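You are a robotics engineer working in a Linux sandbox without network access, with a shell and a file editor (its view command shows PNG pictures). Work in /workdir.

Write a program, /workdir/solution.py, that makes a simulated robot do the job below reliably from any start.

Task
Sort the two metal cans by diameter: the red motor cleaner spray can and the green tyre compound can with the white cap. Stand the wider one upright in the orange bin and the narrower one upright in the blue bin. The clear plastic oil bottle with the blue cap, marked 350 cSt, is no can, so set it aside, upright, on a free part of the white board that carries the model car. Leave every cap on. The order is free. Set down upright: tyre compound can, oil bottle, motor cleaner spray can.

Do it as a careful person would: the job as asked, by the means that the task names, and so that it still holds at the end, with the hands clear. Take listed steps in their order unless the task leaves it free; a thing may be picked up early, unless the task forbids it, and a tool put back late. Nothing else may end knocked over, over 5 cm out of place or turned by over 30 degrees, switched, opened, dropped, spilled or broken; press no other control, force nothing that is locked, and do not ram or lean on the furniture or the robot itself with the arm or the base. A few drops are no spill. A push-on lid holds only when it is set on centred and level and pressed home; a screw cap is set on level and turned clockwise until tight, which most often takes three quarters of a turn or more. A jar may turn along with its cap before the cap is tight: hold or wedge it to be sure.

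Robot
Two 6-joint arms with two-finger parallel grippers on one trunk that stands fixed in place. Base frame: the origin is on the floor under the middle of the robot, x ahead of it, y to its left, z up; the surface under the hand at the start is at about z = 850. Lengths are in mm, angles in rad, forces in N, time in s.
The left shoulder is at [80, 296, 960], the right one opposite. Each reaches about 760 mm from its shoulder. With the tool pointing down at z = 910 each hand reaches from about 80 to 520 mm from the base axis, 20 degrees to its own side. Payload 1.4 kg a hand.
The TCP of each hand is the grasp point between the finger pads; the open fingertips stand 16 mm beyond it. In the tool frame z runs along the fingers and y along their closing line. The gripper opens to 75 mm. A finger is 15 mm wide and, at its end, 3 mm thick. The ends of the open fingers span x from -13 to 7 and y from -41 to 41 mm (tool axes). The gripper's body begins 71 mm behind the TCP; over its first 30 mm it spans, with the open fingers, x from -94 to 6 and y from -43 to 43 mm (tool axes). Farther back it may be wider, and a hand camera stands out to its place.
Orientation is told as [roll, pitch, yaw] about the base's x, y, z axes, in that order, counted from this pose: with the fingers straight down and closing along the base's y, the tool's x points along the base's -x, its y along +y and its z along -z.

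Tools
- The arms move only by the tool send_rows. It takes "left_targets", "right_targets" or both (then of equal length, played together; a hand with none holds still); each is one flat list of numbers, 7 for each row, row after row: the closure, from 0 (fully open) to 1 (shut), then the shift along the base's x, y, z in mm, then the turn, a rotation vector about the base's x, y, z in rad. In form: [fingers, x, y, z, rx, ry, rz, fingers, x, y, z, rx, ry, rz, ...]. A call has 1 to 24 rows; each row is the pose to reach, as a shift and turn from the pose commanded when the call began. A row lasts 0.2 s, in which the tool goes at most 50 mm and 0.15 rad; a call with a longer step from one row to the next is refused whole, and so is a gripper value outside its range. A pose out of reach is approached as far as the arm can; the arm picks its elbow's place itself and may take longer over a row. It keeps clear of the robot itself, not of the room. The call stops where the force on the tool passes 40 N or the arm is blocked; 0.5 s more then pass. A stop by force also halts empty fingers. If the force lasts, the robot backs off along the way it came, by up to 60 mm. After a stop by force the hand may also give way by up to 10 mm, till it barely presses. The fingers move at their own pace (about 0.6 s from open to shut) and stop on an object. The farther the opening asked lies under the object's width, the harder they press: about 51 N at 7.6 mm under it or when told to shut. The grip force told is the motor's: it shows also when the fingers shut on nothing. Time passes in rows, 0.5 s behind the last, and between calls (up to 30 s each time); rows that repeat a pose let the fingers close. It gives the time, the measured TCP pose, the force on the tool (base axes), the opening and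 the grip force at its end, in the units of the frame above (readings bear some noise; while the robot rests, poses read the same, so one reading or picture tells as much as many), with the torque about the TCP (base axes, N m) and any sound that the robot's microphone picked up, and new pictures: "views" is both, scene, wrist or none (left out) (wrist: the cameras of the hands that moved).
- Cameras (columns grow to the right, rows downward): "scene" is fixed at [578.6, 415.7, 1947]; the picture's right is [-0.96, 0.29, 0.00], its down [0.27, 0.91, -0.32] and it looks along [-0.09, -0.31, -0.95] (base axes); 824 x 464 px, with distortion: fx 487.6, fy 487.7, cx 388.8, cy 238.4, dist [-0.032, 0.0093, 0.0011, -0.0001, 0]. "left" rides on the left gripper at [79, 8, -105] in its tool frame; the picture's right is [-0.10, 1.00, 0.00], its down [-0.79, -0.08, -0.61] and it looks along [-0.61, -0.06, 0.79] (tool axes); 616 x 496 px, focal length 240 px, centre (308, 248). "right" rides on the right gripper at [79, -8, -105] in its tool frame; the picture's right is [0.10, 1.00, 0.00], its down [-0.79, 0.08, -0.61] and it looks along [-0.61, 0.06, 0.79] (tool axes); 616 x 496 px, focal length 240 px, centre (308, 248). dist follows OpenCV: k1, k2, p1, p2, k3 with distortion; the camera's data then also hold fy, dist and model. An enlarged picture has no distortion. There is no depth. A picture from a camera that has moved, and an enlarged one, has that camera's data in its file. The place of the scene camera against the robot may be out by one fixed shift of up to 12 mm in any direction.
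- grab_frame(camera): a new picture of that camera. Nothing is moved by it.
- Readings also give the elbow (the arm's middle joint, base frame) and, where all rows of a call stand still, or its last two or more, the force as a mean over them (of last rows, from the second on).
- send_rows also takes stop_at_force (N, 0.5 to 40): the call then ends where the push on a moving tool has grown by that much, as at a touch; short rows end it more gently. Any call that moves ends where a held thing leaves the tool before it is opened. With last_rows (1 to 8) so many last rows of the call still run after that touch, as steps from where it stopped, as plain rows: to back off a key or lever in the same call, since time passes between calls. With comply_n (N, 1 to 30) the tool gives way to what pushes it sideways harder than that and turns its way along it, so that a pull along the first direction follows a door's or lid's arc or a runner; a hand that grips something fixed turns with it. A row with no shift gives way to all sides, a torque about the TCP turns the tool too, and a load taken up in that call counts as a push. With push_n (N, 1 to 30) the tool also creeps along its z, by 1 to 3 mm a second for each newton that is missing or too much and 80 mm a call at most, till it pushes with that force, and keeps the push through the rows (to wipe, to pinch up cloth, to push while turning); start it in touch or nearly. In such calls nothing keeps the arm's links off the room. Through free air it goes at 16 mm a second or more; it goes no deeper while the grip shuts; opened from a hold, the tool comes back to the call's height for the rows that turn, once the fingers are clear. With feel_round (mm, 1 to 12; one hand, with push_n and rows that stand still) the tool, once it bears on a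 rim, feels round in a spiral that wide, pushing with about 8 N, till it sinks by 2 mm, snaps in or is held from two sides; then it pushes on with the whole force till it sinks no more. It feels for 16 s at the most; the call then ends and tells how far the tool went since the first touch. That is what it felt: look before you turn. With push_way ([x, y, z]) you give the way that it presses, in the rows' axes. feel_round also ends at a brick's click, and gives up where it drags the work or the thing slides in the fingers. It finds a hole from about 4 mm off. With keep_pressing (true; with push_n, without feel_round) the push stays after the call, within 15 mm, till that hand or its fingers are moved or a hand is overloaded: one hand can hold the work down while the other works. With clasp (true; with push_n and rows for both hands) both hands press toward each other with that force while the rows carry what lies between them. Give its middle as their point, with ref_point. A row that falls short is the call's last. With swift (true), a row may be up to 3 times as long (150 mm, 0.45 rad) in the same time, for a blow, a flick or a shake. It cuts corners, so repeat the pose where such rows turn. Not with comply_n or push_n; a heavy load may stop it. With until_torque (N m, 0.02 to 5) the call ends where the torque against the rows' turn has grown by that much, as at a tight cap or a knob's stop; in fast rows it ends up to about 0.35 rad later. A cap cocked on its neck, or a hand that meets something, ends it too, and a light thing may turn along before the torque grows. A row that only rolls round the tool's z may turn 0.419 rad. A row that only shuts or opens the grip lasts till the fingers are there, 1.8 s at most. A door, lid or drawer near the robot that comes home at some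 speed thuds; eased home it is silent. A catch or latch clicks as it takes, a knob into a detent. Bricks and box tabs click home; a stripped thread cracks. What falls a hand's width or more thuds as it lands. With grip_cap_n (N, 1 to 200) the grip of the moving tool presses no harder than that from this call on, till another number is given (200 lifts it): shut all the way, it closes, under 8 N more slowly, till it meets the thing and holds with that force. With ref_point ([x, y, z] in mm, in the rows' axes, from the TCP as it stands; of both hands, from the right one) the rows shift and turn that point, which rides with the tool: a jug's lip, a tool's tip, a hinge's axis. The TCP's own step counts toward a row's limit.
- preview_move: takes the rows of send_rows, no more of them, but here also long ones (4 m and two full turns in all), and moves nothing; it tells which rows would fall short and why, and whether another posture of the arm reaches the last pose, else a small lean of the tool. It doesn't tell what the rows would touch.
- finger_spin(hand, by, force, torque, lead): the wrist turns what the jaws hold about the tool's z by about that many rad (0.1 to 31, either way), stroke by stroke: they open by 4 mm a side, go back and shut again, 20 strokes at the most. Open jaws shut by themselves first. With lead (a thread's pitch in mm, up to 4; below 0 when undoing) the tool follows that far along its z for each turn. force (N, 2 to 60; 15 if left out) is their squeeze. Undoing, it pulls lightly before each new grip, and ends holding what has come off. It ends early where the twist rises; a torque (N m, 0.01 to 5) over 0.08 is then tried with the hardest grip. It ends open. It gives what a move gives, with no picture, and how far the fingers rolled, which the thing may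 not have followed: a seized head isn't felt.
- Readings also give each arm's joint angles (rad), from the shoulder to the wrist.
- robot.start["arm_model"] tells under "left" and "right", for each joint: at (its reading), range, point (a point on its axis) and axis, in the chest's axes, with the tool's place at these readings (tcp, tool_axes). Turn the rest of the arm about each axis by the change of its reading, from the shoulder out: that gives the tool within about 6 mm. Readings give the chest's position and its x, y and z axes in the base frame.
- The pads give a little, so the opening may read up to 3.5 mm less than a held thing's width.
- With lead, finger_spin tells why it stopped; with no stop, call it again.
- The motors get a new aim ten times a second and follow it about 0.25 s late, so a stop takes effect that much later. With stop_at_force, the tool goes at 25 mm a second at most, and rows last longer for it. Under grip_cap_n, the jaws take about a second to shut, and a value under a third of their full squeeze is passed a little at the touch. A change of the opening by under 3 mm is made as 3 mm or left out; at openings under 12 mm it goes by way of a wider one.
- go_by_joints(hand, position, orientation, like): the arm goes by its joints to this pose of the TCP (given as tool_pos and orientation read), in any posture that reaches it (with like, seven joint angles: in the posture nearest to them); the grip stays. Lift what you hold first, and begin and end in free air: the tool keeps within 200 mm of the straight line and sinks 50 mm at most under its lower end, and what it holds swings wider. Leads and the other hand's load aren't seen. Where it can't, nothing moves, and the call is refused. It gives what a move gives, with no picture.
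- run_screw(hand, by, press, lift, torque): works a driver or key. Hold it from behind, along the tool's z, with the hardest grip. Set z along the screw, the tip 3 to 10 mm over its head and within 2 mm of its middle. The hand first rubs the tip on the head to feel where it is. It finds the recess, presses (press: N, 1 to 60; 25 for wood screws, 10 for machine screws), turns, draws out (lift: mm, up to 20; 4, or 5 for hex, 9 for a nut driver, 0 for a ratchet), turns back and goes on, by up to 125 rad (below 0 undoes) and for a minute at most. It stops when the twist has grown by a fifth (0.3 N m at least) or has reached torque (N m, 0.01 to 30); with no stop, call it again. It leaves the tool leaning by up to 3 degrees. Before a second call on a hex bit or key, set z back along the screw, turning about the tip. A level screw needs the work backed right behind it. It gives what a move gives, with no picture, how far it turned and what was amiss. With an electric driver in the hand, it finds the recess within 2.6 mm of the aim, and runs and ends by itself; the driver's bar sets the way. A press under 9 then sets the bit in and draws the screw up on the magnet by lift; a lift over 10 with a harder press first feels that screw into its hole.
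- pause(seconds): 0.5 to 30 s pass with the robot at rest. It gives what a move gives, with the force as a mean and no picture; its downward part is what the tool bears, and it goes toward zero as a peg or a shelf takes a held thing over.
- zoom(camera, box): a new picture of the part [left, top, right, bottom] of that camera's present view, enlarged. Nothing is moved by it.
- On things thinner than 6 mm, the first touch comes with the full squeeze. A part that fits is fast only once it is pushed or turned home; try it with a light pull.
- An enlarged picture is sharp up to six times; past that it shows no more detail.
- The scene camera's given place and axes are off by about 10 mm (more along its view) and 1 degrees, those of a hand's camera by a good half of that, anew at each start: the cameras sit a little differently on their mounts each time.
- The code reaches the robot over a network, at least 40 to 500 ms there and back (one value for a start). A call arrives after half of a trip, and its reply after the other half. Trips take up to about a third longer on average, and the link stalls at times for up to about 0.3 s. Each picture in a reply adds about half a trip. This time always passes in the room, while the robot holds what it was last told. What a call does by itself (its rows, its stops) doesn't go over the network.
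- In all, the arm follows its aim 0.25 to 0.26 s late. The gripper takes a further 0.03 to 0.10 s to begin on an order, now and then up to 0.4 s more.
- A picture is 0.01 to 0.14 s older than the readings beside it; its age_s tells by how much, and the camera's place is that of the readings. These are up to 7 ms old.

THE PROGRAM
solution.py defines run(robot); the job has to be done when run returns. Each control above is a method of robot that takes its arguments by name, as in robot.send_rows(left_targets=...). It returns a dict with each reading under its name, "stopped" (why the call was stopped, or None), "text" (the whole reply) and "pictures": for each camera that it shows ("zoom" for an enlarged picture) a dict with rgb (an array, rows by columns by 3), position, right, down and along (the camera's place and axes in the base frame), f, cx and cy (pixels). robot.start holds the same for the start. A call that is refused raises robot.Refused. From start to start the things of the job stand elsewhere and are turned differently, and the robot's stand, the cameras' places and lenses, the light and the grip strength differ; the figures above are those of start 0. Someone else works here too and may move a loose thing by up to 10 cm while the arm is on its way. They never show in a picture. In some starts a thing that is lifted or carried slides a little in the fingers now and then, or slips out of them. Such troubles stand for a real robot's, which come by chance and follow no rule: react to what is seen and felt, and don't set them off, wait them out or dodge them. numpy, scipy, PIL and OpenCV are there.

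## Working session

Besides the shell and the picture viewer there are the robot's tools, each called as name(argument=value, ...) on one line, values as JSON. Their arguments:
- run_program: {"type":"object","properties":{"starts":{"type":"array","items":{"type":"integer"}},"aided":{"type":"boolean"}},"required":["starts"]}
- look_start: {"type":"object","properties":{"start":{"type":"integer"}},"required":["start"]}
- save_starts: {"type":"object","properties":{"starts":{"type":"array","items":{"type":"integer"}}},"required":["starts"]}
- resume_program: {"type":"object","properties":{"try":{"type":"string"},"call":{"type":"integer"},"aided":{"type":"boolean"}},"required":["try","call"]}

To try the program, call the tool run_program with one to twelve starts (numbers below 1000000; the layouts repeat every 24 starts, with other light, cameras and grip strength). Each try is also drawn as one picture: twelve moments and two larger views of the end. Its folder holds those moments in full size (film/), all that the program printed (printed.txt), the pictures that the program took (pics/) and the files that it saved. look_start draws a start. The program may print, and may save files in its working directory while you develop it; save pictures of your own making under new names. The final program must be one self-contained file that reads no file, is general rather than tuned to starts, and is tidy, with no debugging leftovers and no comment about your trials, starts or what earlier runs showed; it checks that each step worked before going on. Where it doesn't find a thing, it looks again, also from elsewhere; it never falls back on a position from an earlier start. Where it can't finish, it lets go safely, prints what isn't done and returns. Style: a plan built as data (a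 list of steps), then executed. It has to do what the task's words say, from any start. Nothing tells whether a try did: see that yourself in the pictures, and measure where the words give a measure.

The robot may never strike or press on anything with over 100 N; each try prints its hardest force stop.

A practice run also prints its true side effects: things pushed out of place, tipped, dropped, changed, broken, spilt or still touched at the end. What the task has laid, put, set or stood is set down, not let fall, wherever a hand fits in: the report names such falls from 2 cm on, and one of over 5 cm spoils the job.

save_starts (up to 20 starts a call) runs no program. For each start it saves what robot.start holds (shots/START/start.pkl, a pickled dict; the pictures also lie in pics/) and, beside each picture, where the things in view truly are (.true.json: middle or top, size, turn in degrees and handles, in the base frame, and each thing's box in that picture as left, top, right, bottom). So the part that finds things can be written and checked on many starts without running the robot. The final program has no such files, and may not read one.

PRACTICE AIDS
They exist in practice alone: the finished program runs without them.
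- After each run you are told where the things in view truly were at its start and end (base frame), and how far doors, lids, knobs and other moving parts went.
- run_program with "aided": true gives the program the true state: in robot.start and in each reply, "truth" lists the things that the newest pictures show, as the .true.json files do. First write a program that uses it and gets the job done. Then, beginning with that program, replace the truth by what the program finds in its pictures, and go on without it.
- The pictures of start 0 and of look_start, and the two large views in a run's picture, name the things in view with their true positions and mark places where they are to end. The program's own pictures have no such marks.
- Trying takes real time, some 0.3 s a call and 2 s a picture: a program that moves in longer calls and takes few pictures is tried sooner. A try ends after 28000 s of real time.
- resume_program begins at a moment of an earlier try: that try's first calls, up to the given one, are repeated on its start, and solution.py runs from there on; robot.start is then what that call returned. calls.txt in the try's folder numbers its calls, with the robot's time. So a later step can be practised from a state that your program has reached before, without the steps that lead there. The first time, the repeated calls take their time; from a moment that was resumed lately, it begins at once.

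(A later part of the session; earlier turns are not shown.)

```bash
cd /workdir && cat p5_steps.py
```

```text
# ---------------------------------------------------------------- the steps

MOST_ATTEMPTS = 9
MOST_SETBACKS = 40
LEAST_HOLD = 11.0


class Worker:
    """The robot at the bench. Each public method is a step, which raises a Setback if it did not work."""

    def __init__(self, robot):
        readings = dict(robot.start)
        self.hands = {side: Hand(robot, side, readings) for side in SIDE}
        self.bench = Bench(robot)
        self.hand, self.move, self.origin = None, None, None

    def _travel(self, hand, goal):
        path = self.bench.room(without=hand.load).route(hand.side, hand.pose, goal, hand.balls())
        trace("route", [p.pos for p in path])
        hand.follow(path, step=22 if hand.load else 35)

    def _sight(self, thing, limit, view=None, faint=False):
        """Find a thing with the hand's camera within a limit of its place, and correct the hand's pose by it."""
        hand, shape = self.hand, thing.shape
        view = view or hand.view()
        focus = self.move.target.pos if hand.load else thing.middle
        behind_others = self.bench.hidden_in(view, thing, hand.load)

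        def hidden(points):
            far = np.linalg.norm(points - focus, axis=-1) > 190
            return far | hand.hides(view.camera.pos, points) | behind_others(points)

        boxy = isinstance(shape, Box)
        window = 110 if thing in self.bench.bins and limit > 20 else 1.5 * limit
        lean = 0.01 if not boxy and shape.seen_end_on(thing.pose, view.camera.pos) else 0.04
        slack = [8, 8, 8, lean, lean, lean if boxy or not thing.standing else 0.015]
        points = thing.pose.pos + grid([-window, -window, -16], [window, window, 16], 4)
        found = [fit(view, shape, guess, slack, hidden, prior=thing.pose, pivot=hand.pose.apply(WRIST))
                 for guess in search(view, shape, points, thing.pose.rot, 4 if boxy else 3, 2, hidden)]
        seen, score = max(found, key=lambda result: result[1])
        offset = np.linalg.norm((seen.apply(thing.pose.inverse().apply(focus)) - focus)[:2])
        trace("sight", thing, seen, score, view, hand, offset)
        if score < (WEAK_FIT if faint or not thing.standing else GOOD_FIT) or offset > limit:
            return False
        hand.trust(seen, thing.pose)
        thing.sighted = True
        return True

    def _check_load(self):
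        hand, view = self.hand, self.hand.view()
        behind_others = self.bench.hidden_in(view, hand.load)
        hand.check_load(view, lambda points: behind_others(points) | hand.behind_palm(view.camera.pos, points))
        return view

    def _line_up(self, height):
        """Hold the load just over its target; tells whether the goal is still seen there."""
        hand, goal = self.hand, self.move.goal
        above = self.move.target.shifted(height * UP)
        for _ in range(3):
            hand.move(above @ hand.held.inverse(), step=15, tolerance=6)
            view = self._check_load()
            if goal and not self._sight(goal, 12, view, faint=True):
                return False
            trace("miss", height, hand.load_pose.pos - above.pos)
            if np.linalg.norm((hand.load_pose.pos - above.pos)[:2]) < 5:
                break
        return True

    def _lower(self, target, goal=None):
        """Let the load down until it bears on something; gives how far above the target that is."""
        hand = self.hand
        height = hand.load_pose.pos[2] - target.pos[2]
        for _ in range(8):
            rows = 11 if height > 45 else 6 + int(max(height, 0) / 3)
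            change = hand.change_to(target.shifted(height * UP) @ hand.held.inverse()) * (height > 12)
            sunk = hand.sink(rows, change)
            view = self._check_load()
            if goal and height - sunk > 12:
                self._sight(goal, 8, view, faint=True)
            height = hand.load_pose.pos[2] - target.pos[2]
            trace("touch", rows, sunk, hand.load_pose.pos - target.pos)
            if sunk < 2.5:
                break
        return height

    def _let_go(self, target):
        hand, item = self.hand, self.hand.load
        item.pose = Pose(np.r_[hand.load_pose.pos[:2], target.pos[2]], target.rot)
        hand.load = None
        hand.set_gap(release_opening(item))

    def unfold(self):
        """Raise the hands straight out from among the things and turn them forward."""
        for side, hand in self.hands.items():
            start = hand.pose
            hand.move(Pose(np.r_[start.pos[:2] - [6, 0], max(start.pos[2], TABLE + 135)], start.rot), tolerance=25)
            hand.move(within_reach(side, Pose(np.r_[start.pos[:2] - [15, 0], 1090], aim(bearing(side, start.pos), 0.7))))

    def retire(self):
        """Take the hands to the sides, out of the scene camera's view."""
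        for hand in self.hands.values():
            if np.linalg.norm(hand.pose.pos - hand.rest.pos) > 30:
                self._travel(hand, hand.rest)

    def calibrate(self):
        for hand in self.hands.values():
            hand.calibrate()

    def survey(self):
        """Find everything; look again for what is missing, then with each hand's camera."""
        bench = self.bench
        bench.survey()
        if bench.missing():
            bench.survey()
        for side, self.hand in self.hands.items():
            if not bench.missing():
                break
            self._travel(self.hand, Pose(np.array([250.0, 230.0 * SIDE[side], 1060.0]), aim(0, 0.4)))
            any(self._sight(thing, 35) for thing in bench.items + bench.bins if thing.pose)
            view = self.hand.view()
            for thing in bench.missing():
                bench.find(thing, view)
            self.retire()
        bench.map_surroundings()
        bench.assign_goals()

    def approach(self, item):
        """Choose the hand and the grip, and go to where its camera has the container in view."""
        item.attempts += 1
        self.move = plan_move(self.bench, item) if item.pose and item.goal.pose else None
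        if self.move is None:
            raise Setback(f"there is no clear way to take the {item.name}")
        trace("move", self.move)
        self.hand = hand = self.hands[self.move.side]
        hand.closure = 1 - jaw_opening(item) / OPEN
        self._travel(hand, backed(self.move.grasp, STAND_OFF + 30))
        if not self._sight(item, 28 if item.attempts == 1 else 40):
            item.missed_at.append(item.pose.pos)
            item.diameter = 0.0
            raise Setback(f"the {item.name} is not where it was")

    def grasp(self, item):
        """Close in by stages, looking at each, and grip. A lying container may show too little from close by."""
        hand, grasp = self.hand, self.move.grasp
        for distance in (85, 50, 25, 0):
            target = backed(grasp, distance)
            for _ in range(3):
                hand.move(target, step=15, tolerance=6 + distance / 15)
                if not self._sight(item, 10) and (item.standing or distance > 50):
                    raise Setback(f"the {item.name} is not where it was")
                miss = target.inverse().apply(hand.pose.pos)
                trace("miss", distance, miss)
                if abs(miss[1]) < 2 + distance / 20 and np.linalg.norm(miss) < 4.5 + distance / 8:
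                    break
        hand.set_gap(0)
        if abs(hand.gap + 1.5 - 2 * item.shape.radius) > 6:
            raise Setback(f"the fingers closed to {hand.gap:.0f} mm, not on the {item.name}")
        hand.take(item)
        self.origin, item.set_down = item.pose, False

    def lift(self, item):
        hand = self.hand
        level = tipping(item.pose.axis, UP) if item.standing else np.eye(3)
        hand.move(Pose(item.pose.pos + 25 * UP, level @ item.pose.rot) @ hand.held.inverse(), step=12)
        hand.move(within_reach(hand.side, hand.pose.shifted((CARRY_HEIGHT - hand.load_pose.pos[2]) * UP)), step=20)
        self._check_load()
        trace("hold", hand.hold)
        if item.standing and hand.hold < LEAST_HOLD:
            raise Setback(f"the {item.name} has slid too far in the fingers to be carried")

    def carry(self, item):
        """Bring the load over its place, following the goal if that has been moved."""
        hand, bench, move = self.hand, self.bench, self.move
        for attempt in range(4):
            room = bench.room(without=item, floor=move.floor)
            _, found = plan_target(hand.side, item, hand.held, destinations(hand.side, bench, item), room)
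            if found is None:
                raise Setback(f"there is no clear way to set the {item.name} down")
            move.target, move.goal = found
            if move.goal is None:
                self._travel(hand, hover(hand.side, move.target, hand.held))
                self._line_up(45)
                return
            self._travel(hand, viewpoint(hand, move, room))
            if self._sight(move.goal, 55 if attempt else 25, self._check_load()):
                if self._line_up(25 if move.goal is bench.board else 62) or attempt >= 2:
                    return
                hand.move(hover(hand.side, move.target, hand.held), step=15)
                continue
            bench.take_overview()
            bench.find(move.goal)
            if move.goal.pose is None:
                break
            if move.goal is bench.board:
                bench.map_board()
        raise Setback(f"the {item.goal.name} is not where it was")

    def set_down(self, item):
        move = self.move
        if self._lower(move.target, move.goal) > (21 if move.goal else 30):
            raise Setback(f"the {item.name} met something above its place")
        self._let_go(move.target)
        item.set_down = move.goal is not None

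    def withdraw(self):
        """Draw the open fingers straight back from what they held, and upward if something stands behind."""
        hand, self.hand = self.hand, None
        if hand and np.linalg.norm(hand.pose.pos - hand.rest.pos) > 30:
            start, room = hand.pose, self.bench.room(without=self.move and self.move.item)
            ways = [[backed(start, first), within_reach(hand.side, backed(start, back).shifted(rise * UP))]
                    for first, back, rise in ((35, STAND_OFF, 0), (35, 60, 60), (15, 15, 100))]
            gaps = [room.clearance(hand.side, [start] + way, hand.balls()) for way in ways]
            first, second = ways[np.argmax(np.minimum(gaps, 10))]
            hand.move(first, step=10, tolerance=20)
            hand.move(second, step=20, tolerance=20)

    def confirm(self, item):
        if self.move.goal and not self.bench.in_place(item):
            raise Setback(f"the {item.name} does not stand in its place")

    def put_back(self):
        """Set a load down where it came from or, should that have failed, where it is; open the hand."""
        hand = self.hand
        if hand and hand.load:
            self._check_load()
            target, self.origin, load = self.origin, None, hand.load_pose
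            if target is None:
                target = Pose(np.r_[load.pos[:2], self.bench.support(load.pos)], load.rot)
            elif np.linalg.norm((load.pos - target.pos)[:2]) > 25:
                self._travel(hand, hover(hand.side, target, hand.held))
            self._lower(target)
            self._let_go(target)
        elif hand and hand.closure == 1:
            hand.set_gap(min(hand.gap + 25, OPEN))


# ---------------------------------------------------------------- the plan

OPENING = [("unfold",), ("retire",), ("calibrate",), ("survey",)]
RECOVERY = [("put_back",), ("withdraw",), ("retire",), ("survey",)]


def steps_for(item):
    return [("approach", item), ("grasp", item), ("lift", item), ("carry", item), ("set_down", item),
            ("withdraw",), ("retire",), ("survey",), ("confirm", item)]


def build_plan(bench):
    """The steps that remain: first for the containers that stand, then for any that has fallen over."""
    waiting = [item for item in bench.items if item.pose and item.goal.pose and item.attempts < MOST_ATTEMPTS
               and not (item.set_down and bench.in_place(item))]
    order = choose_order(bench, [item for item in waiting if item.standing])
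    order += [item for item in waiting if not item.standing]
    return [step for item in order for step in steps_for(item)]


def run(robot):
    worker = Worker(robot)
    plan, setbacks = OPENING, 0
    while plan and setbacks < MOST_SETBACKS:
        try:
            for action, *arguments in plan:
                trace("step", action, *[item.name for item in arguments])
                getattr(worker, action)(*arguments)
            plan = build_plan(worker.bench)
        except (Setback, robot.Refused) as setback:
            print(f"Setback: {setback}.")
            trace("SETBACK", setback)
            plan, setbacks = RECOVERY if worker.bench.overview else OPENING, setbacks + 1
    for item in worker.bench.items:
        if worker.bench.in_place(item):
            print(f"Done: the {item.name} ({item.diameter:.0f} mm across) stands in its place, the {item.goal.name}.")
        else:
            print(f"NOT done: the {item.name} does not stand in its place.")
```

```bash
cd /workdir && cat p1_vision.py
```

```text
# ---------------------------------------------------------------- pictures and edge models

LIGHT, RED, ORANGE, BLUE, GREEN, YELLOW, HAZE, CHANGED = range(8)
CONTRAST = np.array([0.17, 0.12, 0.11, 0.12, 0.05, 0.1, 0.025])
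WEAK_FIT, GOOD_FIT, SURE_FIT = 0.22, 0.34, 0.47
SIDE_SLANT = 0.45


class View:
    """A picture as white-balanced colour channels, with its camera.

    HAZE is the slight darkening that clear plastic brings to a light surface.
    """

    def __init__(self, picture, correction=None):
        self.data = picture
        axes = np.column_stack([picture[name] for name in ("right", "down", "along")])
        self.camera = Pose(np.array(picture["position"], float), axes)
        if correction is not None:
            self.camera = correction @ self.camera
        rgb = cv2.GaussianBlur(picture["rgb"].astype(np.float32), (0, 0), 0.7)
        grey = rgb.mean(2) / np.percentile(rgb.mean(2), 85)
        pixels = rgb[::4, ::4].reshape(-1, 3)
        plain = pixels[(pixels.min(1) > 50) & (pixels.max(1) < 248) & (np.ptp(pixels, axis=1) < 0.3 * pixels.max(1))]
        if len(plain) > 50:
            cast = np.median(plain / plain.sum(1, keepdims=True), axis=0)
            rgb = np.minimum(rgb * (cast.max() / cast), 255)
        r, g, b = np.moveaxis(rgb / np.percentile(rgb.mean(2), 85), 2, 0)
        bare = cv2.erode(np.minimum(np.minimum(r, g), b), np.ones((5, 5))) > 0.6
        ground = cv2.blur(grey * bare, (31, 31)) / (cv2.blur(bare * 1.0, (31, 31)) + 1e-3)
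        self.channels = np.maximum(0, np.stack([
            (r + g + b) / 3, r - g - np.clip(3 * (g - b), 0, g), np.minimum(r - g, 2 * (g - b)), b - r,
            np.minimum(g - r, 2 * (g - b) + 0.1), np.minimum(r, g) - b, 1 + bare * (ground - grey), 0 * r])).astype(np.float32)
        self.size = np.array(rgb.shape[1::-1])

    def compare(self, earlier):
        """Mark what differs from an earlier picture of the same camera."""
        self.channels[CHANGED] = np.abs(self.channels[:HAZE] - earlier.channels[:HAZE]).max(0) > 0.14

    def project(self, points):
        points = np.asarray(points)
        offsets = (points - self.camera.pos.astype(points.dtype)).reshape(-1, 3)
        x, y, depth = self.camera.rot.T.astype(points.dtype) @ offsets.T
        depth = np.maximum(depth, 1.0)
        x, y = x / depth, y / depth
        if "dist" in self.data:
            k1, k2, p1, p2, k3 = map(float, self.data["dist"])
            rr = np.minimum(x * x + y * y, 2.0)
            scale = 1 + rr * (k1 + rr * (k2 + rr * k3))
            x, y = (x * scale + 2 * p1 * x * y + p2 * (rr + 2 * x * x),
                    y * scale + 2 * p2 * x * y + p1 * (rr + 2 * y * y))
        fx, fy, cx, cy = (float(self.data.get(key, self.data["f"])) for key in ("f", "fy", "cx", "cy"))
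        return np.stack([fx * x + cx - 0.5, fy * y + cy - 0.5], -1).reshape(*points.shape[:-1], 2)

    def contains(self, pixels):
        x, y = pixels[..., 0], pixels[..., 1]
        return (x > 2) & (y > 2) & (x < self.size[0] - 3) & (y < self.size[1] - 3)

    def sample(self, channel, pixels):
        """The values of one channel, or of a channel for each point, at rows of pixels."""
        width, height = map(int, self.size)
        x = np.clip(pixels[..., 0], 0, width - 1).astype(np.float32)
        y = (np.clip(pixels[..., 1], 0, height - 1) + channel * height).astype(np.float32)
        return cv2.remap(self.channels.reshape(-1, width), x, y, cv2.INTER_LINEAR, borderMode=cv2.BORDER_REPLICATE)

    def tint(self, channel, points, extent):
        """How much of a colour shows within an extent of each point."""
        size = 1 + int(2 * extent * self.pixels_per_mm(np.array([450.0, 0.0, TABLE])))
        x, y = np.clip(self.project(points), 0, self.size - 1).astype(int).T
        return cv2.blur(self.channels[channel], (size, size))[y, x]

    def pixels_per_mm(self, point):
        return self.data["f"] / np.linalg.norm(point - self.camera.pos)


def vectors(x, y, z):
    return np.stack(np.broadcast_arrays(x, y, z), -1).astype(np.float32)


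class Round:
    """A body of revolution, standing on its origin, described by the edges that it shows.

    shoulder: the height from which on it narrows
    sides: (z0, z1, radius, channel), stretches of the outline that have this colour inside
    bands: (z, radius, channel, sign), rings where the colour begins (+1) or ends (-1) going up
    discs: (z, radius, channel, sign, slant), circles with more (+1) or less (-1) of the colour
    inside, which show while the view slants from the axis by less than this
    band_slant: the slant from which on the bands show
    cap: (z, radius, channel), a plain top of this colour
    """

    def __init__(self, radius, height, shoulder, sides, bands, discs, band_slant=0.3, cap=None):
        self.radius, self.height, self.shoulder, self.cap = radius, height, shoulder, cap
        rows = []
        for z0, z1, r, channel in sides:
            rows += [(z, r, 0, s, -1, 0, SIDE_SLANT, np.pi, channel)
                     for z in np.linspace(z0, z1, 3 + int((z1 - z0) / 8)) for s in (-1, 1)]
        for z, r, channel, sign in bands:
            rows += [(z, r, 0, s, 0, sign, band_slant, np.pi, channel) for s in np.linspace(-0.75, 0.75, 13)]
        for z, r, channel, sign, slant in discs:
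            rows += [(z, r, a, 0, -sign, 0, 0, slant, channel) for a in np.linspace(0, 6, 23)]
        self.rows = np.array(rows, np.float32)
        self.channel = self.rows[:, -1].astype(int)

    def cap_evidence(self, view, pose):
        """Seen from above: 1 where its cap is an even patch that stands out all round, -1 where it is not."""
        if not self.cap or angle_between(pose.axis, view.camera.pos - pose.pos) > SIDE_SLANT:
            return 0.0
        z, radius, channel = self.cap
        r, angle = np.meshgrid(np.r_[np.linspace(0.1, 0.8, 8) * radius, radius + np.arange(1, 11)], np.linspace(0, 6, 23))
        values = view.sample(channel, view.project(pose.apply(vectors(r * np.cos(angle), r * np.sin(angle), z))))
        low, high = np.percentile(values[:, :8], [10, 90])
        evenness = low / (high + CONTRAST[channel] / 4)
        set_off = np.mean(values[:, 8:].min(1) < 0.75 * low)
        return np.interp(min(evenness, set_off - 0.1), [0.45, 0.7], [-1, 1])

    def wall(self, eye):
        """Rows of twelve points on the side of its wall that faces the eye."""
        angle, z = np.meshgrid(np.arctan2(eye[1], eye[0]) + np.linspace(-0.8, 0.8, 12), np.arange(4, self.shoulder, 2))
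        return vectors(self.radius * np.cos(angle), self.radius * np.sin(angle), z)

    def seen_end_on(self, pose, eye):
        """Whether the eye is so near its axis that its lean cannot be told."""
        return np.sin(angle_between(pose.axis, eye - pose.apply(self.height / 2 * UP))) < np.sin(SIDE_SLANT)

    def edges(self, eyes, pick=slice(None)):
        """Points, directions toward more colour, tangents and visibility, seen from each eye."""
        z, r, fixed, share, outward, upward, least, most, _ = self.rows[pick].T
        away = np.hypot(eyes[:, :1], eyes[:, 1:2]) + 1e-3
        angle = np.arctan2(eyes[:, 1:2], eyes[:, :1]) + fixed + share * np.arccos(np.minimum(r / away, 1))
        cos, sin = np.cos(angle), np.sin(angle)
        side, slant = np.abs(share) == 1, np.arctan2(away, eyes[:, 2:] - z)
        upward = upward * np.maximum(1, 0.5 * (least < 0.3) / np.maximum(slant, 0.08))
        return (vectors(r * cos, r * sin, z), vectors(outward * cos, outward * sin, upward),
                vectors(-sin * ~side, cos * ~side, side), (slant >= least) & (slant < most))


class Box:
    """A box standing on its origin, described by level edges on its four sides.

    lines: (z, inset, facing, slope, channel, sign); an edge shows where its side faces the camera
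    (facing 1), faces away (-1) or either (0), seen at this slope from the vertical or more,
    with more (+1) or less (-1) of the colour inside
    disc: (x, y, z, radius), a light circle on its top
    """

    def __init__(self, size, height, lines, spacing, disc=None):
        self.half, self.height = np.array(size) / 2, height
        self.radius = np.hypot(*self.half)
        rows = []
        for z, inset, facing, slope, channel, sign in lines:
            half = self.half - inset
            for a, b in ((1, 0), (-1, 0), (0, 1), (0, -1)):
                reach = half[abs(a)] - 8
                rows += [(a * half[0] + abs(b) * t, b * half[1] + abs(a) * t, z, a, b, facing, slope, sign, channel)
                         for t in np.linspace(-reach, reach, int(2 * reach / spacing))]
        if disc:
            x, y, z, r = disc
            rows += [(x + r * np.cos(t), y + r * np.sin(t), z, np.cos(t), np.sin(t), 0, 0, 1, LIGHT)
                     for t in np.linspace(-1.9, 1.9, 50)]
        self.rows = np.array(rows, np.float32)
        self.channel = self.rows[:, -1].astype(int)

    def edges(self, eyes, pick=slice(None)):
        x, y, z, a, b, facing, slope, sign, _ = self.rows[pick].T
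        dx, dy, dz = eyes[:, :1] - x, eyes[:, 1:2] - y, eyes[:, 2:] - z
        seen = facing * (dx * a + dy * b) >= slope * dz
        rise = (self.height - z) / np.maximum(dz, 1)
        through_top = (np.abs(x + rise * dx) < self.half[0] - 4) & (np.abs(y + rise * dy) < self.half[1] - 4)
        seen &= (facing >= 0) | (z == self.height) | through_top
        x, a, b = (np.broadcast_to(part, seen.shape) for part in (x, a, b))
        return vectors(x, y, z), vectors(-a * sign, -b * sign, 0), vectors(-b, a, 0), seen


def parts_bin(colour):
    return Box((95, 150), 50, spacing=7, lines=[
        (50, 0, -1, 0, colour, 1), (0, 1, 1, 0, colour, 1), (50, 0, 1, 0.35, LIGHT, 1), (3, 4, -1, 0.35, LIGHT, 1)])


class Fingers:
    """The outline of the open fingers near their tips, in the tool frame: dark on a lighter ground."""

    LINES = (((-6.5, 36.9, 10.0), (-40.5, 38.9, -27.0), -1),
             ((7.5, 40.0, 13.0), (7.5, 42.9, -3.0), 1),
             ((7.5, 44.0, -11.0), (7.5, 56.5, -41.0), 1))

    def __init__(self):
        rows = []
        for s in (-1, 1):
            for start, end, outward in self.LINES:
                start, end = np.array(start) * [1, s, 1], np.array(end) * [1, s, 1]
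                rows += [(point, (0, s * outward, 0), unit(end - start)) for point in np.linspace(start, end, 10)]
        self.rows = np.array(rows, np.float32)
        self.channel = np.full(len(rows), LIGHT)

    def edges(self, eyes, pick=slice(None)):
        rows = np.broadcast_to(self.rows[pick], (len(eyes),) + self.rows[pick].shape)
        return rows[:, :, 0], rows[:, :, 1], rows[:, :, 2], np.ones(rows.shape[:2], bool)


def placed_edges(view, shape, positions, rotations, hidden=None, pick=slice(None)):
    """A shape's edges at many poses, in the base frame, and which of them the picture shows."""
    eyes = np.einsum("kji,kj->ki", rotations, view.camera.pos - positions).astype(np.float32)
    *local, seen = shape.edges(eyes, pick)
    turns = np.ascontiguousarray(rotations.transpose(0, 2, 1), np.float32)
    points, inward, tangents = (part @ turns for part in local)
    points = points + positions[:, None].astype(np.float32)
    seen = seen & view.contains(view.project(points))
    if hidden is not None:
        seen &= ~hidden(points)
    return points, inward, tangents, seen


def match(view, shape, positions, rotations, width, hidden=None, pick=slice(None)):
    """How well each pose agrees with the picture, up to 1, by the contrast across its edges."""
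    channel = shape.channel[pick]
    doubt = len(channel) * min(0.08, 9 / len(shape.channel))
    scores = []
    for i in range(0, len(positions), 500):
        points, inward, _, seen = placed_edges(view, shape, positions[i:i + 500], rotations[i:i + 500], hidden, pick)
        inside, outside = (view.sample(channel, view.project(points + s * float(width) * inward)) for s in (1, -1))
        agreement = np.tanh((inside - outside) / CONTRAST[channel]) * seen
        scores.append(agreement.sum(1) / (seen.sum(1) + doubt))
    return np.concatenate(scores)


def rate(view, shape, pose, width, hidden=None):
    return match(view, shape, pose.pos[None], pose.rot[None], width, hidden)[0]


def patterns(view, wall, positions, rotations):
    """What is printed on a wall at each pose: the steps in brightness up four strips of it, as a unit vector."""
    points = wall.reshape(-1, 3) @ rotations.transpose(0, 2, 1).astype(np.float32) + positions[:, None].astype(np.float32)
    light = np.log(view.sample(LIGHT, view.project(points)) + 0.1).reshape(len(points), -1, 4, 3).mean(3)
    return unit(np.tanh(2 * (light[:, 2:] - light[:, :-2])).reshape(len(points), -1))


def search(view, shape, points, rotations, width, count=1, hidden=None, height=0.0):
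    """The best few poses, well apart, out of every point combined with every rotation.

    The points are those of the shape's axis at the given height.
    """
    if not len(points):
        return []
    rotations = np.reshape(rotations, (-1, 3, 3))
    points, rotations = np.repeat(points, len(rotations), 0), np.tile(rotations, (len(points), 1, 1))
    positions = points - height * rotations[:, :, 2]
    if len(positions) > 4000:
        rough = match(view, shape, positions, rotations, width, hidden, slice(None, None, 4))
        keep = np.argsort(-rough)[:2500]
        positions, rotations = positions[keep], rotations[keep]
    scores = match(view, shape, positions, rotations, width, hidden)
    found = []
    while len(found) < count and np.isfinite(scores.max()):
        best = scores.argmax()
        found.append(Pose(positions[best], rotations[best]))
        scores[np.linalg.norm(positions - positions[best], axis=1) < 30] = -np.inf
    return found


def fit(view, shape, pose, slack, hidden=None, prior=None, pivot=None, reaches=(8, 6, 4, 3, 2, 1.5), axes=np.eye(3)):
    """Refine a pose by drawing its edges onto those of the picture; gives the pose and its score.

    slack: how far the pose may be from the prior, as shifts along the axes and turns about them at the pivot
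    """
    prior = prior or pose
    anchor = np.zeros(3) if pivot is None else prior.inverse().apply(pivot)
    springs = np.kron(np.eye(2), axes) / np.maximum(slack, 1e-4)[:, None]
    stiffness = springs.T @ springs
    for reach in reaches:
        points, inward, tangents, seen = (
            part[0] for part in placed_edges(view, shape, pose.pos[None], pose.rot[None], hidden))
        points, inward, tangents = (part[seen].astype(float) for part in (points, inward, tangents))
        channel = shape.channel[seen]
        if len(points) < 8:
            return pose, 0.0
        pixels = view.project(points)
        normals = unit(view.project(points + tangents) - pixels)[:, ::-1] * [1, -1]
        normals *= np.sign(((view.project(points + inward) - pixels) * normals).sum(1))[:, None]
        span = max(2.0, reach * view.pixels_per_mm(points.mean(0)))
        steps = np.linspace(-span, span, 41)
        lines = pixels[:, None] + steps[:, None] * normals[:, None]
        rise = (view.sample(channel[:, None], lines + 1.2 * normals[:, None])
                - view.sample(channel[:, None], lines - 1.2 * normals[:, None]))
        best = (rise * (1 - 0.4 * (steps / span) ** 2)).argmax(1)
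        strength = np.clip(rise[np.arange(len(best)), best] / (0.6 * CONTRAST[channel]), 0, 1) ** 2
        strength *= (best > 0) & (best < len(steps) - 1)
        centre = pose.apply(anchor)
        by_shift = np.stack([((view.project(points + e) - pixels) * normals).sum(1) for e in np.eye(3)], 1)
        jacobian = np.hstack([by_shift, np.cross(points - centre, by_shift)])
        offset = np.r_[centre - prior.apply(anchor), turn_between(prior.rot, pose.rot)]
        change = np.zeros(6)
        for tolerance in (span, span / 2, span / 4, span / 4):
            weights = strength / (1 + ((steps[best] - jacobian @ change) / max(tolerance, 0.7)) ** 2) ** 2 / 2
            change = np.linalg.solve((jacobian.T * weights) @ jacobian + stiffness,
                                     (jacobian.T * weights) @ steps[best] - stiffness @ offset)
        rot = turn(change[3:]) @ pose.rot
        pose = Pose(centre + change[:3] - rot @ anchor, rot)
    return pose, rate(view, shape, pose, max(2.0, 2 / view.pixels_per_mm(pose.pos)), hidden)


def grid(low, high, step):
    """Points between two corners, at most one step apart."""
    axes = [np.linspace(a, b, 1 + int(np.ceil((b - a) / step))) for a, b in zip(low, high)]
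    return np.stack(np.meshgrid(*axes), -1).reshape(-1, 3)


SPRAY_CAN = Round(33, 193, 160, sides=[(8, 62, 32.4, RED), (114, 149, 32.4, RED)],
                  bands=[(4.2, 32.4, RED, 1), (66.8, 32.4, RED, -1), (110, 32.4, RED, 1), (154.2, 32.4, RED, -1)],
                  discs=[(159, 30, LIGHT, -1, 0.45), (177, 16.5, LIGHT, 1, 0.42)], band_slant=0.09)
TYRE_CAN = Round(26, 94, 71, sides=[(13, 46, 25.8, GREEN), (56, 65, 25.8, GREEN)],
                 bands=[(7.2, 25.8, LIGHT, 1), (9.8, 25.8, YELLOW, -1), (49.5, 25.8, YELLOW, 1),
                        (52.5, 25.8, LIGHT, -1), (68.3, 25.8, LIGHT, 1), (68.3, 25.8, GREEN, -1)],
                 discs=[(93, 17.5, LIGHT, 1, 0.7), (71, 24, LIGHT, -1, 0.33)], cap=(93, 17.5, LIGHT))
OIL_BOTTLE = Round(18.5, 113, 81, sides=[(60.5, 68.5, 18, BLUE), (99, 110, 12.7, BLUE)],
                   bands=[(15, 18, YELLOW, -1), (58.6, 18, BLUE, 1), (70.5, 18, BLUE, -1), (97, 12.7, BLUE, 1)],
                   discs=[(112.6, 12.7, BLUE, 1, 0.7)], cap=(112.6, 12.7, BLUE))
CLEAR_CUP = Round(24, 58, 58, sides=[], bands=[], discs=[(58, 23.5, HAZE, 1, 0.8)])
ORANGE_BIN, BLUE_BIN = parts_bin(ORANGE), parts_bin(BLUE)
BOARD = Box((419, 295), 17, spacing=10, lines=[(17, 0, 0, 0, LIGHT, 1), (3, 0, 1, 0.55, LIGHT, -1)])
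CHEST_PLATE = Box((238, 853), 40, spacing=18, disc=(-86.6, 0, 44, 43.2),
                  lines=[(40, 0, -1, 0, LIGHT, -1), (40, 0, 1, 0, LIGHT, 1)])
CHEST_PLATE_POSE = Pose(np.array([49.3, 0.0, 834.0]))
FINGERS = Fingers()
```

```bash
cd /workdir && cat p2_arm.py
```

```text
# ---------------------------------------------------------------- reach and clearance

OPEN, PALM, FINGER_EDGE, FINGER_END = 75.0, 71.0, 7.0, 16.0
UPPER_ARM, FOREARM, FOREARM_BEND, WRIST_LINK = 264.0, 252.3, 0.24, 74.0
WRIST = np.array([-43.5, 0.0, -166.6])
SHOULDER_OUT, SHOULDER_HEIGHT = 20.0, 960.0
WANTED_CLEARANCE = 25.0
BLOCKED = 1000.0


class Setback(Exception):
    """A step did not work; the bench has to be looked at afresh."""


def arm_base(side):
    return np.array([60.0, 300.0 * SIDE[side], 0.0])


def bearing(side, point):
    away = point - arm_base(side)
    return np.arctan2(away[1], away[0])


def aim(yaw, pitch):
    """The tool's axes with the fingers raised from straight down by pitch, toward yaw."""
    return about_z(yaw) @ turn([0, -pitch, 0]) @ DOWN


def strain(side, positions, rotations):
    """The cost of each tool pose: it grows near the arm's limits and is BLOCKED beyond them."""
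    wrist = positions + rotations @ WRIST - arm_base(side)
    out = unit(wrist * [1, 1, 0])
    across = np.stack([-out[..., 1], out[..., 0], out[..., 2]], -1)
    along = rotations[..., 2]
    sway = np.abs(np.arcsin(np.clip((along * across).sum(-1), -1, 1)))
    pitch = np.arctan2((along * out).sum(-1), along[..., 2]) % (2 * np.pi)
    roll = np.abs(np.arctan2((rotations[..., 0] * across).sum(-1), (rotations[..., 1] * across).sum(-1)))
    ahead = (wrist * out).sum(-1) - SHOULDER_OUT - WRIST_LINK * np.sin(pitch)
    above = wrist[..., 2] - SHOULDER_HEIGHT - WRIST_LINK * np.cos(pitch)
    span = np.hypot(ahead, above)
    upper = np.arctan2(ahead, above) - np.arccos(
        np.clip((UPPER_ARM ** 2 + span ** 2 - FOREARM ** 2) / (2 * UPPER_ARM * span), -1, 1))
    fore = np.arctan2(ahead - UPPER_ARM * np.sin(upper), above - UPPER_ARM * np.cos(upper))
    margin = np.min([(UPPER_ARM + FOREARM - 8 - span) / 200, (span - 120) / 200, upper + 1.45,
                     1.48 - np.abs(pitch - fore - FOREARM_BEND), 1.48 - sway, 2.0 - roll], axis=0)
    return 3 * (sway + roll) + 600 * np.maximum(0.26 - margin, 0) ** 2 + BLOCKED * (margin < 0)


def within_reach(side, pose):
    """The pose, drawn in toward its arm's base as far as it takes to reach it with ease."""
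    steps = np.arange(0, 250, 5)
    positions = pose.pos + np.outer(steps, unit((arm_base(side) - pose.pos) * [1, 1, 0]))
    costs = strain(side, positions, np.broadcast_to(pose.rot, (len(steps), 3, 3))) + 0.4 * steps
    return Pose(positions[costs.argmin()], pose.rot)


def halfway(side, start, end):
    """The pose midway between two, with the wrist turned half of its own way."""
    first, last = (about_z(-bearing(side, pose.pos)) @ pose.rot for pose in (start, end))
    position = (start.pos + end.pos) / 2
    return Pose(position, about_z(bearing(side, position)) @ turn(turn_between(first, last) / 2) @ first)


def sweep(path):
    """Closely spaced positions and rotations along a path of poses."""
    positions, rotations = [], []
    for start, end in zip(path, path[1:]):
        shift, rotation = end.pos - start.pos, turn_between(start.rot, end.rot)
        share = np.linspace(0, 1, 2 + int(max(np.linalg.norm(shift) / 14, np.linalg.norm(rotation) / 0.1)))[:, None]
        positions.append(start.pos + share * shift)
        rotations.append(turn(share * rotation) @ start.rot)
    return np.concatenate(positions), np.concatenate(rotations)


def hand_balls(gap):
    """The hand as balls (x, y, z, radius, is a finger) in the tool frame."""
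    finger = [(2, 2, 11, 4), (-8, 2, 11, 4), (1, 3, -3, 5), (-16, 3, -5, 5), (-2, 7, -22, 8), (-28, 6, -24, 8),
              (-5, 11, -46, 13), (-35, 10, -48, 13), (-62, 6, -48, 10), (-85, 6, -60, 10)]
    balls = [(x, s * (gap / 2 + y), z, r, 1) for x, y, z, r in finger for s in (-1, 1)]
    balls += [(x, y, -84, 18, 0) for x in (-10, -45, -80) for y in (-30, 0, 30)]
    balls += [(-44, 0, z, r, 0) for z, r in ((-120, 35), (-165, 35), (-205, 42), (-245, 45))]
    balls += [(-100, 0, -166, 35, 0), (20, 0, -110, 8, 0), (50, 0, -110, 8, 0), (85, 0, -113, 19, 0)]
    return np.array(balls, float)


def loaded_balls(shape, held):
    """The hand and the skin of what it holds, as balls."""
    angle, z = np.meshgrid(np.arange(10) * np.pi / 5, np.linspace(0, shape.height - 25, 5))
    points = held.apply(vectors(shape.radius * np.cos(angle), shape.radius * np.sin(angle), z).reshape(-1, 3))
    return np.vstack([hand_balls(2 * shape.radius), np.column_stack([points, np.tile([1, 0], (len(points), 1))])])


@dataclass
class Room:
    """What is in the way: upright pillars (x, y, radius, top), and a floor for all but the fingers."""

    pillars: np.ndarray
    floor: float

    def clearance(self, side, path, balls):
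        """The least gap that the balls keep on a path of tool poses; negative where it leaves the arm's reach."""
        positions, rotations = sweep(path)
        beyond = np.count_nonzero(strain(side, positions[1:], rotations[1:]) >= BLOCKED)
        if beyond > 3:
            return -200.0
        centres = positions[:, None] + balls[:, :3] @ rotations.transpose(0, 2, 1)
        bottoms = centres[..., 2] - balls[:, 3]
        gap = min(WANTED_CLEARANCE, (bottoms - np.where(balls[:, 4] > 0, TABLE + 3, self.floor)).min())
        radii = np.broadcast_to(balls[:, 3], bottoms.shape)
        for top in np.unique(self.pillars[:, 3]):
            group, low = self.pillars[self.pillars[:, 3] == top], bottoms < top + WANTED_CLEARANCE
            if low.any():
                beside = (cdist(centres[low][:, :2], group[:, :2]) - group[:, 2]).min(1)
                above = centres[low][:, 2] - top
                apart = np.where((beside > 0) & (above > 0), np.hypot(beside, above), np.maximum(beside, above))
                gap = min(gap, (apart - radii[low]).min())
        return gap - 30 * beyond

    def cost(self, side, path, balls):
        gap = self.clearance(side, path, balls)
        return (WANTED_CLEARANCE - gap) ** 2 / 30 + BLOCKED * (gap < -2)

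    def route(self, side, start, goal, balls):
        """The lowest clear way from start to goal, as waypoints.

        It rises, crosses, if need be on a curve, and comes down.
        """
        best, widest = [goal], -np.inf
        lowest = max(start.pos[2], goal.pos[2])
        attainable = min(self.clearance(side, [end, end], balls) for end in (start, goal))
        for height in np.arange(lowest, max(lowest + 1, 1260), 25):
            up, over = (within_reach(side, Pose(np.r_[end.pos[:2], height], end.rot)) for end in (start, goal))
            middle = halfway(side, up, over) if height > lowest else halfway(side, start, goal)
            inward = unit((arm_base(side) - middle.pos) * [1, 1, 0])
            for detour in ([], [middle], [middle.shifted(70 * inward)], [middle.shifted(-70 * inward)]):
                path = [up, *detour, over, goal] if height > lowest else [*detour, goal]
                gap = self.clearance(side, [start] + path, balls)
                if gap > widest + 2:
                    best, widest = path, gap
                if gap > max(attainable, 0) - 3:
                    return path
        return best


def behind_capsule(eye, points, start, end, radius):
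    """Which points a rod of this radius hides from the eye."""
    rays, rod, offset = points - eye, end - start, start - eye
    rr, rd, dd = (rays * rays).sum(-1), rays @ rod, rod @ rod
    along_rod = np.clip((rd * (rays @ offset) - rr * (offset @ rod)) / (rr * dd - rd * rd + 1e-9), 0, 1)
    nearest = offset + along_rod[..., None] * rod
    along_ray = np.clip((nearest * rays).sum(-1) / rr, 0, 1)
    return np.linalg.norm(nearest - along_ray[..., None] * rays, axis=-1) < radius


# ---------------------------------------------------------------- the hands


def centred(held):
    """A pose in the tool frame, as the shut fingers force it: midway between them and parallel to them."""
    return Pose(held.pos * [1, 0, 1], tipping(held.axis, held.axis * [1, 0, 1]) @ held.rot)


class Hand:
    """One arm. Poses are true poses: the motors' reading, corrected by what the camera has seen."""

    def __init__(self, robot, side, readings):
        self.robot, self.side, self.readings = robot, side, readings
        self.error = Pose(np.zeros(3))
        self.mount = None
        self.closure = 0.0
        self.load, self.held = None, None
        self.wall, self.pattern = None, None
        self.rest = Pose(arm_base(side) + [110, 240 * SIDE[side], 1130], aim(1.14 * SIDE[side], 0.7))

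    def read(self, readings=None):
        readings = readings or self.readings
        rot = Rotation.from_euler("xyz", readings[self.side + "_orientation"]).as_matrix() @ DOWN
        return Pose(np.array(readings[self.side + "_tool_pos"], float), rot)

    @property
    def pose(self):
        return self.read() @ self.error

    @property
    def load_pose(self):
        return self.pose @ self.held

    @property
    def gap(self):
        return self.readings[self.side + "_finger_gap"]

    @property
    def hold(self):
        """How far below its shoulder the fingers still reach along the load."""
        (x, _, z), (dx, _, dz) = self.held.pos, self.held.axis
        lowest = max((x - FINGER_EDGE) / max(-dx, 0.1), (z - FINGER_END) / max(-dz, 0.1))
        return self.load.shape.shoulder - lowest

    def balls(self):
        return loaded_balls(self.load.shape, self.held) if self.load else hand_balls(self.gap)

    def send(self, rows, **options):
        """Play rows of shifts and turns; a stop or a lost load is a Setback."""
        targets = [float(value) for row in rows for value in (self.closure, *row)]
        reply = self.robot.send_rows(**{self.side + "_targets": targets}, views="none", **options)
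        self.readings.update(reply)
        trace("send", self, reply)
        if self.load and self.gap < 8:
            name, self.load = self.load.name, None
            raise Setback(f"the {name} slipped out of the hand")
        if reply["stopped"]:
            raise Setback(reply["stopped"])

    def change_to(self, target):
        """The shift and the turn that take the hand to a pose."""
        start, end = self.read(), target @ self.error.inverse()
        return np.r_[end.pos - start.pos, turn_between(start.rot, end.rot)]

    def move(self, target, step=35.0, tolerance=10.0):
        """Go straight to a pose in eased rows, and make up for the joints' friction."""
        for _ in range(3):
            change = self.change_to(target)
            count = int(np.ceil(max(np.linalg.norm(change[:3]), 320 * np.linalg.norm(change[3:]), 1) / step))
            shares = np.cumsum([0, 0.5] + [1.0] * (count - 1) + [0.5]) / count
            for first in range(0, count + 1, 24):
                self.send(np.outer(shares[first + 1:first + 25] - shares[first], change))
            miss = np.linalg.norm(self.pose.pos - target.pos)
            if miss < tolerance:
                return
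        if miss > 50:
            raise Setback(f"the {self.side} hand fell {miss:.0f} mm short")

    def follow(self, path, step=35.0):
        for waypoint in path:
            change = self.change_to(waypoint)
            if np.linalg.norm(change[:3]) > 6 or np.linalg.norm(change[3:]) > 0.04:
                self.move(waypoint, step)

    def sink(self, rows, change=np.zeros(6)):
        """Creep down until the load bears on something, making a small change of pose; gives how far it sank."""
        height = self.pose.pos[2]
        shares = np.minimum(np.arange(1, rows + 1) / 4, 1)
        self.send(np.outer(shares, change), push_n=2, push_way=[0, 0, -1])
        return height - self.pose.pos[2]

    def set_gap(self, gap):
        self.closure = float(np.clip(1 - gap / OPEN, 0, 1))
        self.send(np.zeros((4, 6)))

    def view(self):
        reply = self.robot.grab_frame(camera=self.side)
        return View(reply["pictures"][self.side], self.pose @ self.mount @ self.read().inverse())

    def calibrate(self):
        """Find how the camera really sits on the hand from where it sees the open fingers."""
        tries = []
        start = self.robot.start
        for reply, tool in ((self.robot.grab_frame(camera=self.side), self.read()), (start, self.read(start))):
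            view = View(reply["pictures"][self.side])
            guess, = search(view, FINGERS, tool.pos + grid([-18] * 3, [18] * 3, 3), tool.rot, 2)
            seen, score = fit(view, FINGERS, guess, [8] * 3 + [0.01] * 3, prior=tool, reaches=(4, 3, 2, 1.5))
            tries.append((score, seen.inverse() @ tool))
        score, mount = max(tries, key=lambda found: found[0])
        trace("mount", self.side, [t[0] for t in tries], [t[1].pos for t in tries])
        self.mount = mount if score > SURE_FIT else Pose(np.zeros(3))

    def behind_palm(self, eye, points):
        tool = self.pose.inverse()
        start, ends = tool.apply(eye), tool.apply(points)
        share = (start[0] - FINGER_EDGE) / np.maximum(start[0] - ends[..., 0], 1e-6)
        return (share < 1) & (start[2] + share * (ends[..., 2] - start[2]) < 6 - PALM)

    def hides(self, eye, points):
        """Which points lie behind the palm, the fingers or the load, seen from the eye."""
        tool = self.pose.inverse()
        start, ends = tool.apply(eye), tool.apply(points)
        hidden = self.behind_palm(eye, points)
        if self.load:
            hidden |= self.load.hides(eye, points, self.load_pose)
        for y in np.outer([-1, 1], [self.gap / 2 + 2, self.gap / 2 + 8]).ravel():
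            share = (y - start[1]) / (ends[..., 1] - start[1] + 1e-6)
            x, z = (start[i] + share * (ends[..., i] - start[i]) for i in (0, 2))
            hidden |= (share > 0) & (share < 1) & (z < 19) & (x < 10) & (x > z - 35)
        return hidden

    def trust(self, seen, actual):
        """Correct the hand's pose so that something seen at one pose comes to lie at its actual one."""
        self.error = self.read().inverse() @ actual @ seen.inverse() @ self.pose

    def take(self, item):
        """Note how a container sits in the shut fingers, and what its wall looks like from the hand."""
        self.load, self.held = item, self.pose.inverse() @ item.pose
        pose, view = self.pose @ centred(self.held), self.view()
        wall = item.shape.wall(pose.inverse().apply(view.camera.pos))
        points = pose.apply(wall)
        self.wall = wall[(view.contains(view.project(points)) & ~self.behind_palm(view.camera.pos, points)).all(1)]
        self.pattern, = patterns(view, self.wall, pose.pos[None], pose.rot[None])

    def check_load(self, view, hidden):
        """See how far the load has slid, by its edges and its print.

        A swing between the fingers shows poorly, so it needs a far better match.
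        """
        def best(near, shifts, swings):
            found = []
            for lean in turn(np.outer(swings, closing)):
                positions = tool.pos + (near.pos - tool.pos + shifts @ axes) @ lean.T
                rotations = np.tile(lean @ near.rot, (len(shifts), 1, 1))
                scores = (match(view, shape, positions, rotations, 2.5, hidden)
                          + patterns(view, self.wall, positions, rotations) @ self.pattern) / 2
                scores -= angle_between(rotations[0, :, 2], expected.axis)
                found.append((scores.max(), Pose(positions[scores.argmax()], rotations[0])))
            return max(found, key=lambda result: result[0])

        shape, tool = self.load.shape, self.pose
        expected = tool @ centred(self.held)
        if shape.seen_end_on(expected, view.camera.pos):
            return
        closing, overhang = tool.rot[:, 1], shape.height - self.held.inverse().pos[2]
        axes = np.array([np.cross(closing, expected.axis), closing, expected.axis])
        _, guess = best(expected, grid([-24, -2, -overhang - 15], [24, 2, 12], 3), np.linspace(-0.4, 0.4, 5))
        score, guess = best(guess, grid([-3, -2, -2], [3, 2, 2], 1), np.linspace(-0.1, 0.1, 5))
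        seen, _ = fit(view, shape, guess, [0.7, 4, 0.7, 0.06, 0.005, 0.005], hidden, pivot=tool.pos,
                      reaches=(3, 2, 1.5), axes=axes)
        trace("load", self.load, seen, score, view, self)
        if score > GOOD_FIT and not shape.seen_end_on(seen, view.camera.pos):
            self.held = tool.inverse() @ Pose(seen.pos, tipping(expected.axis, seen.axis) @ expected.rot)
```

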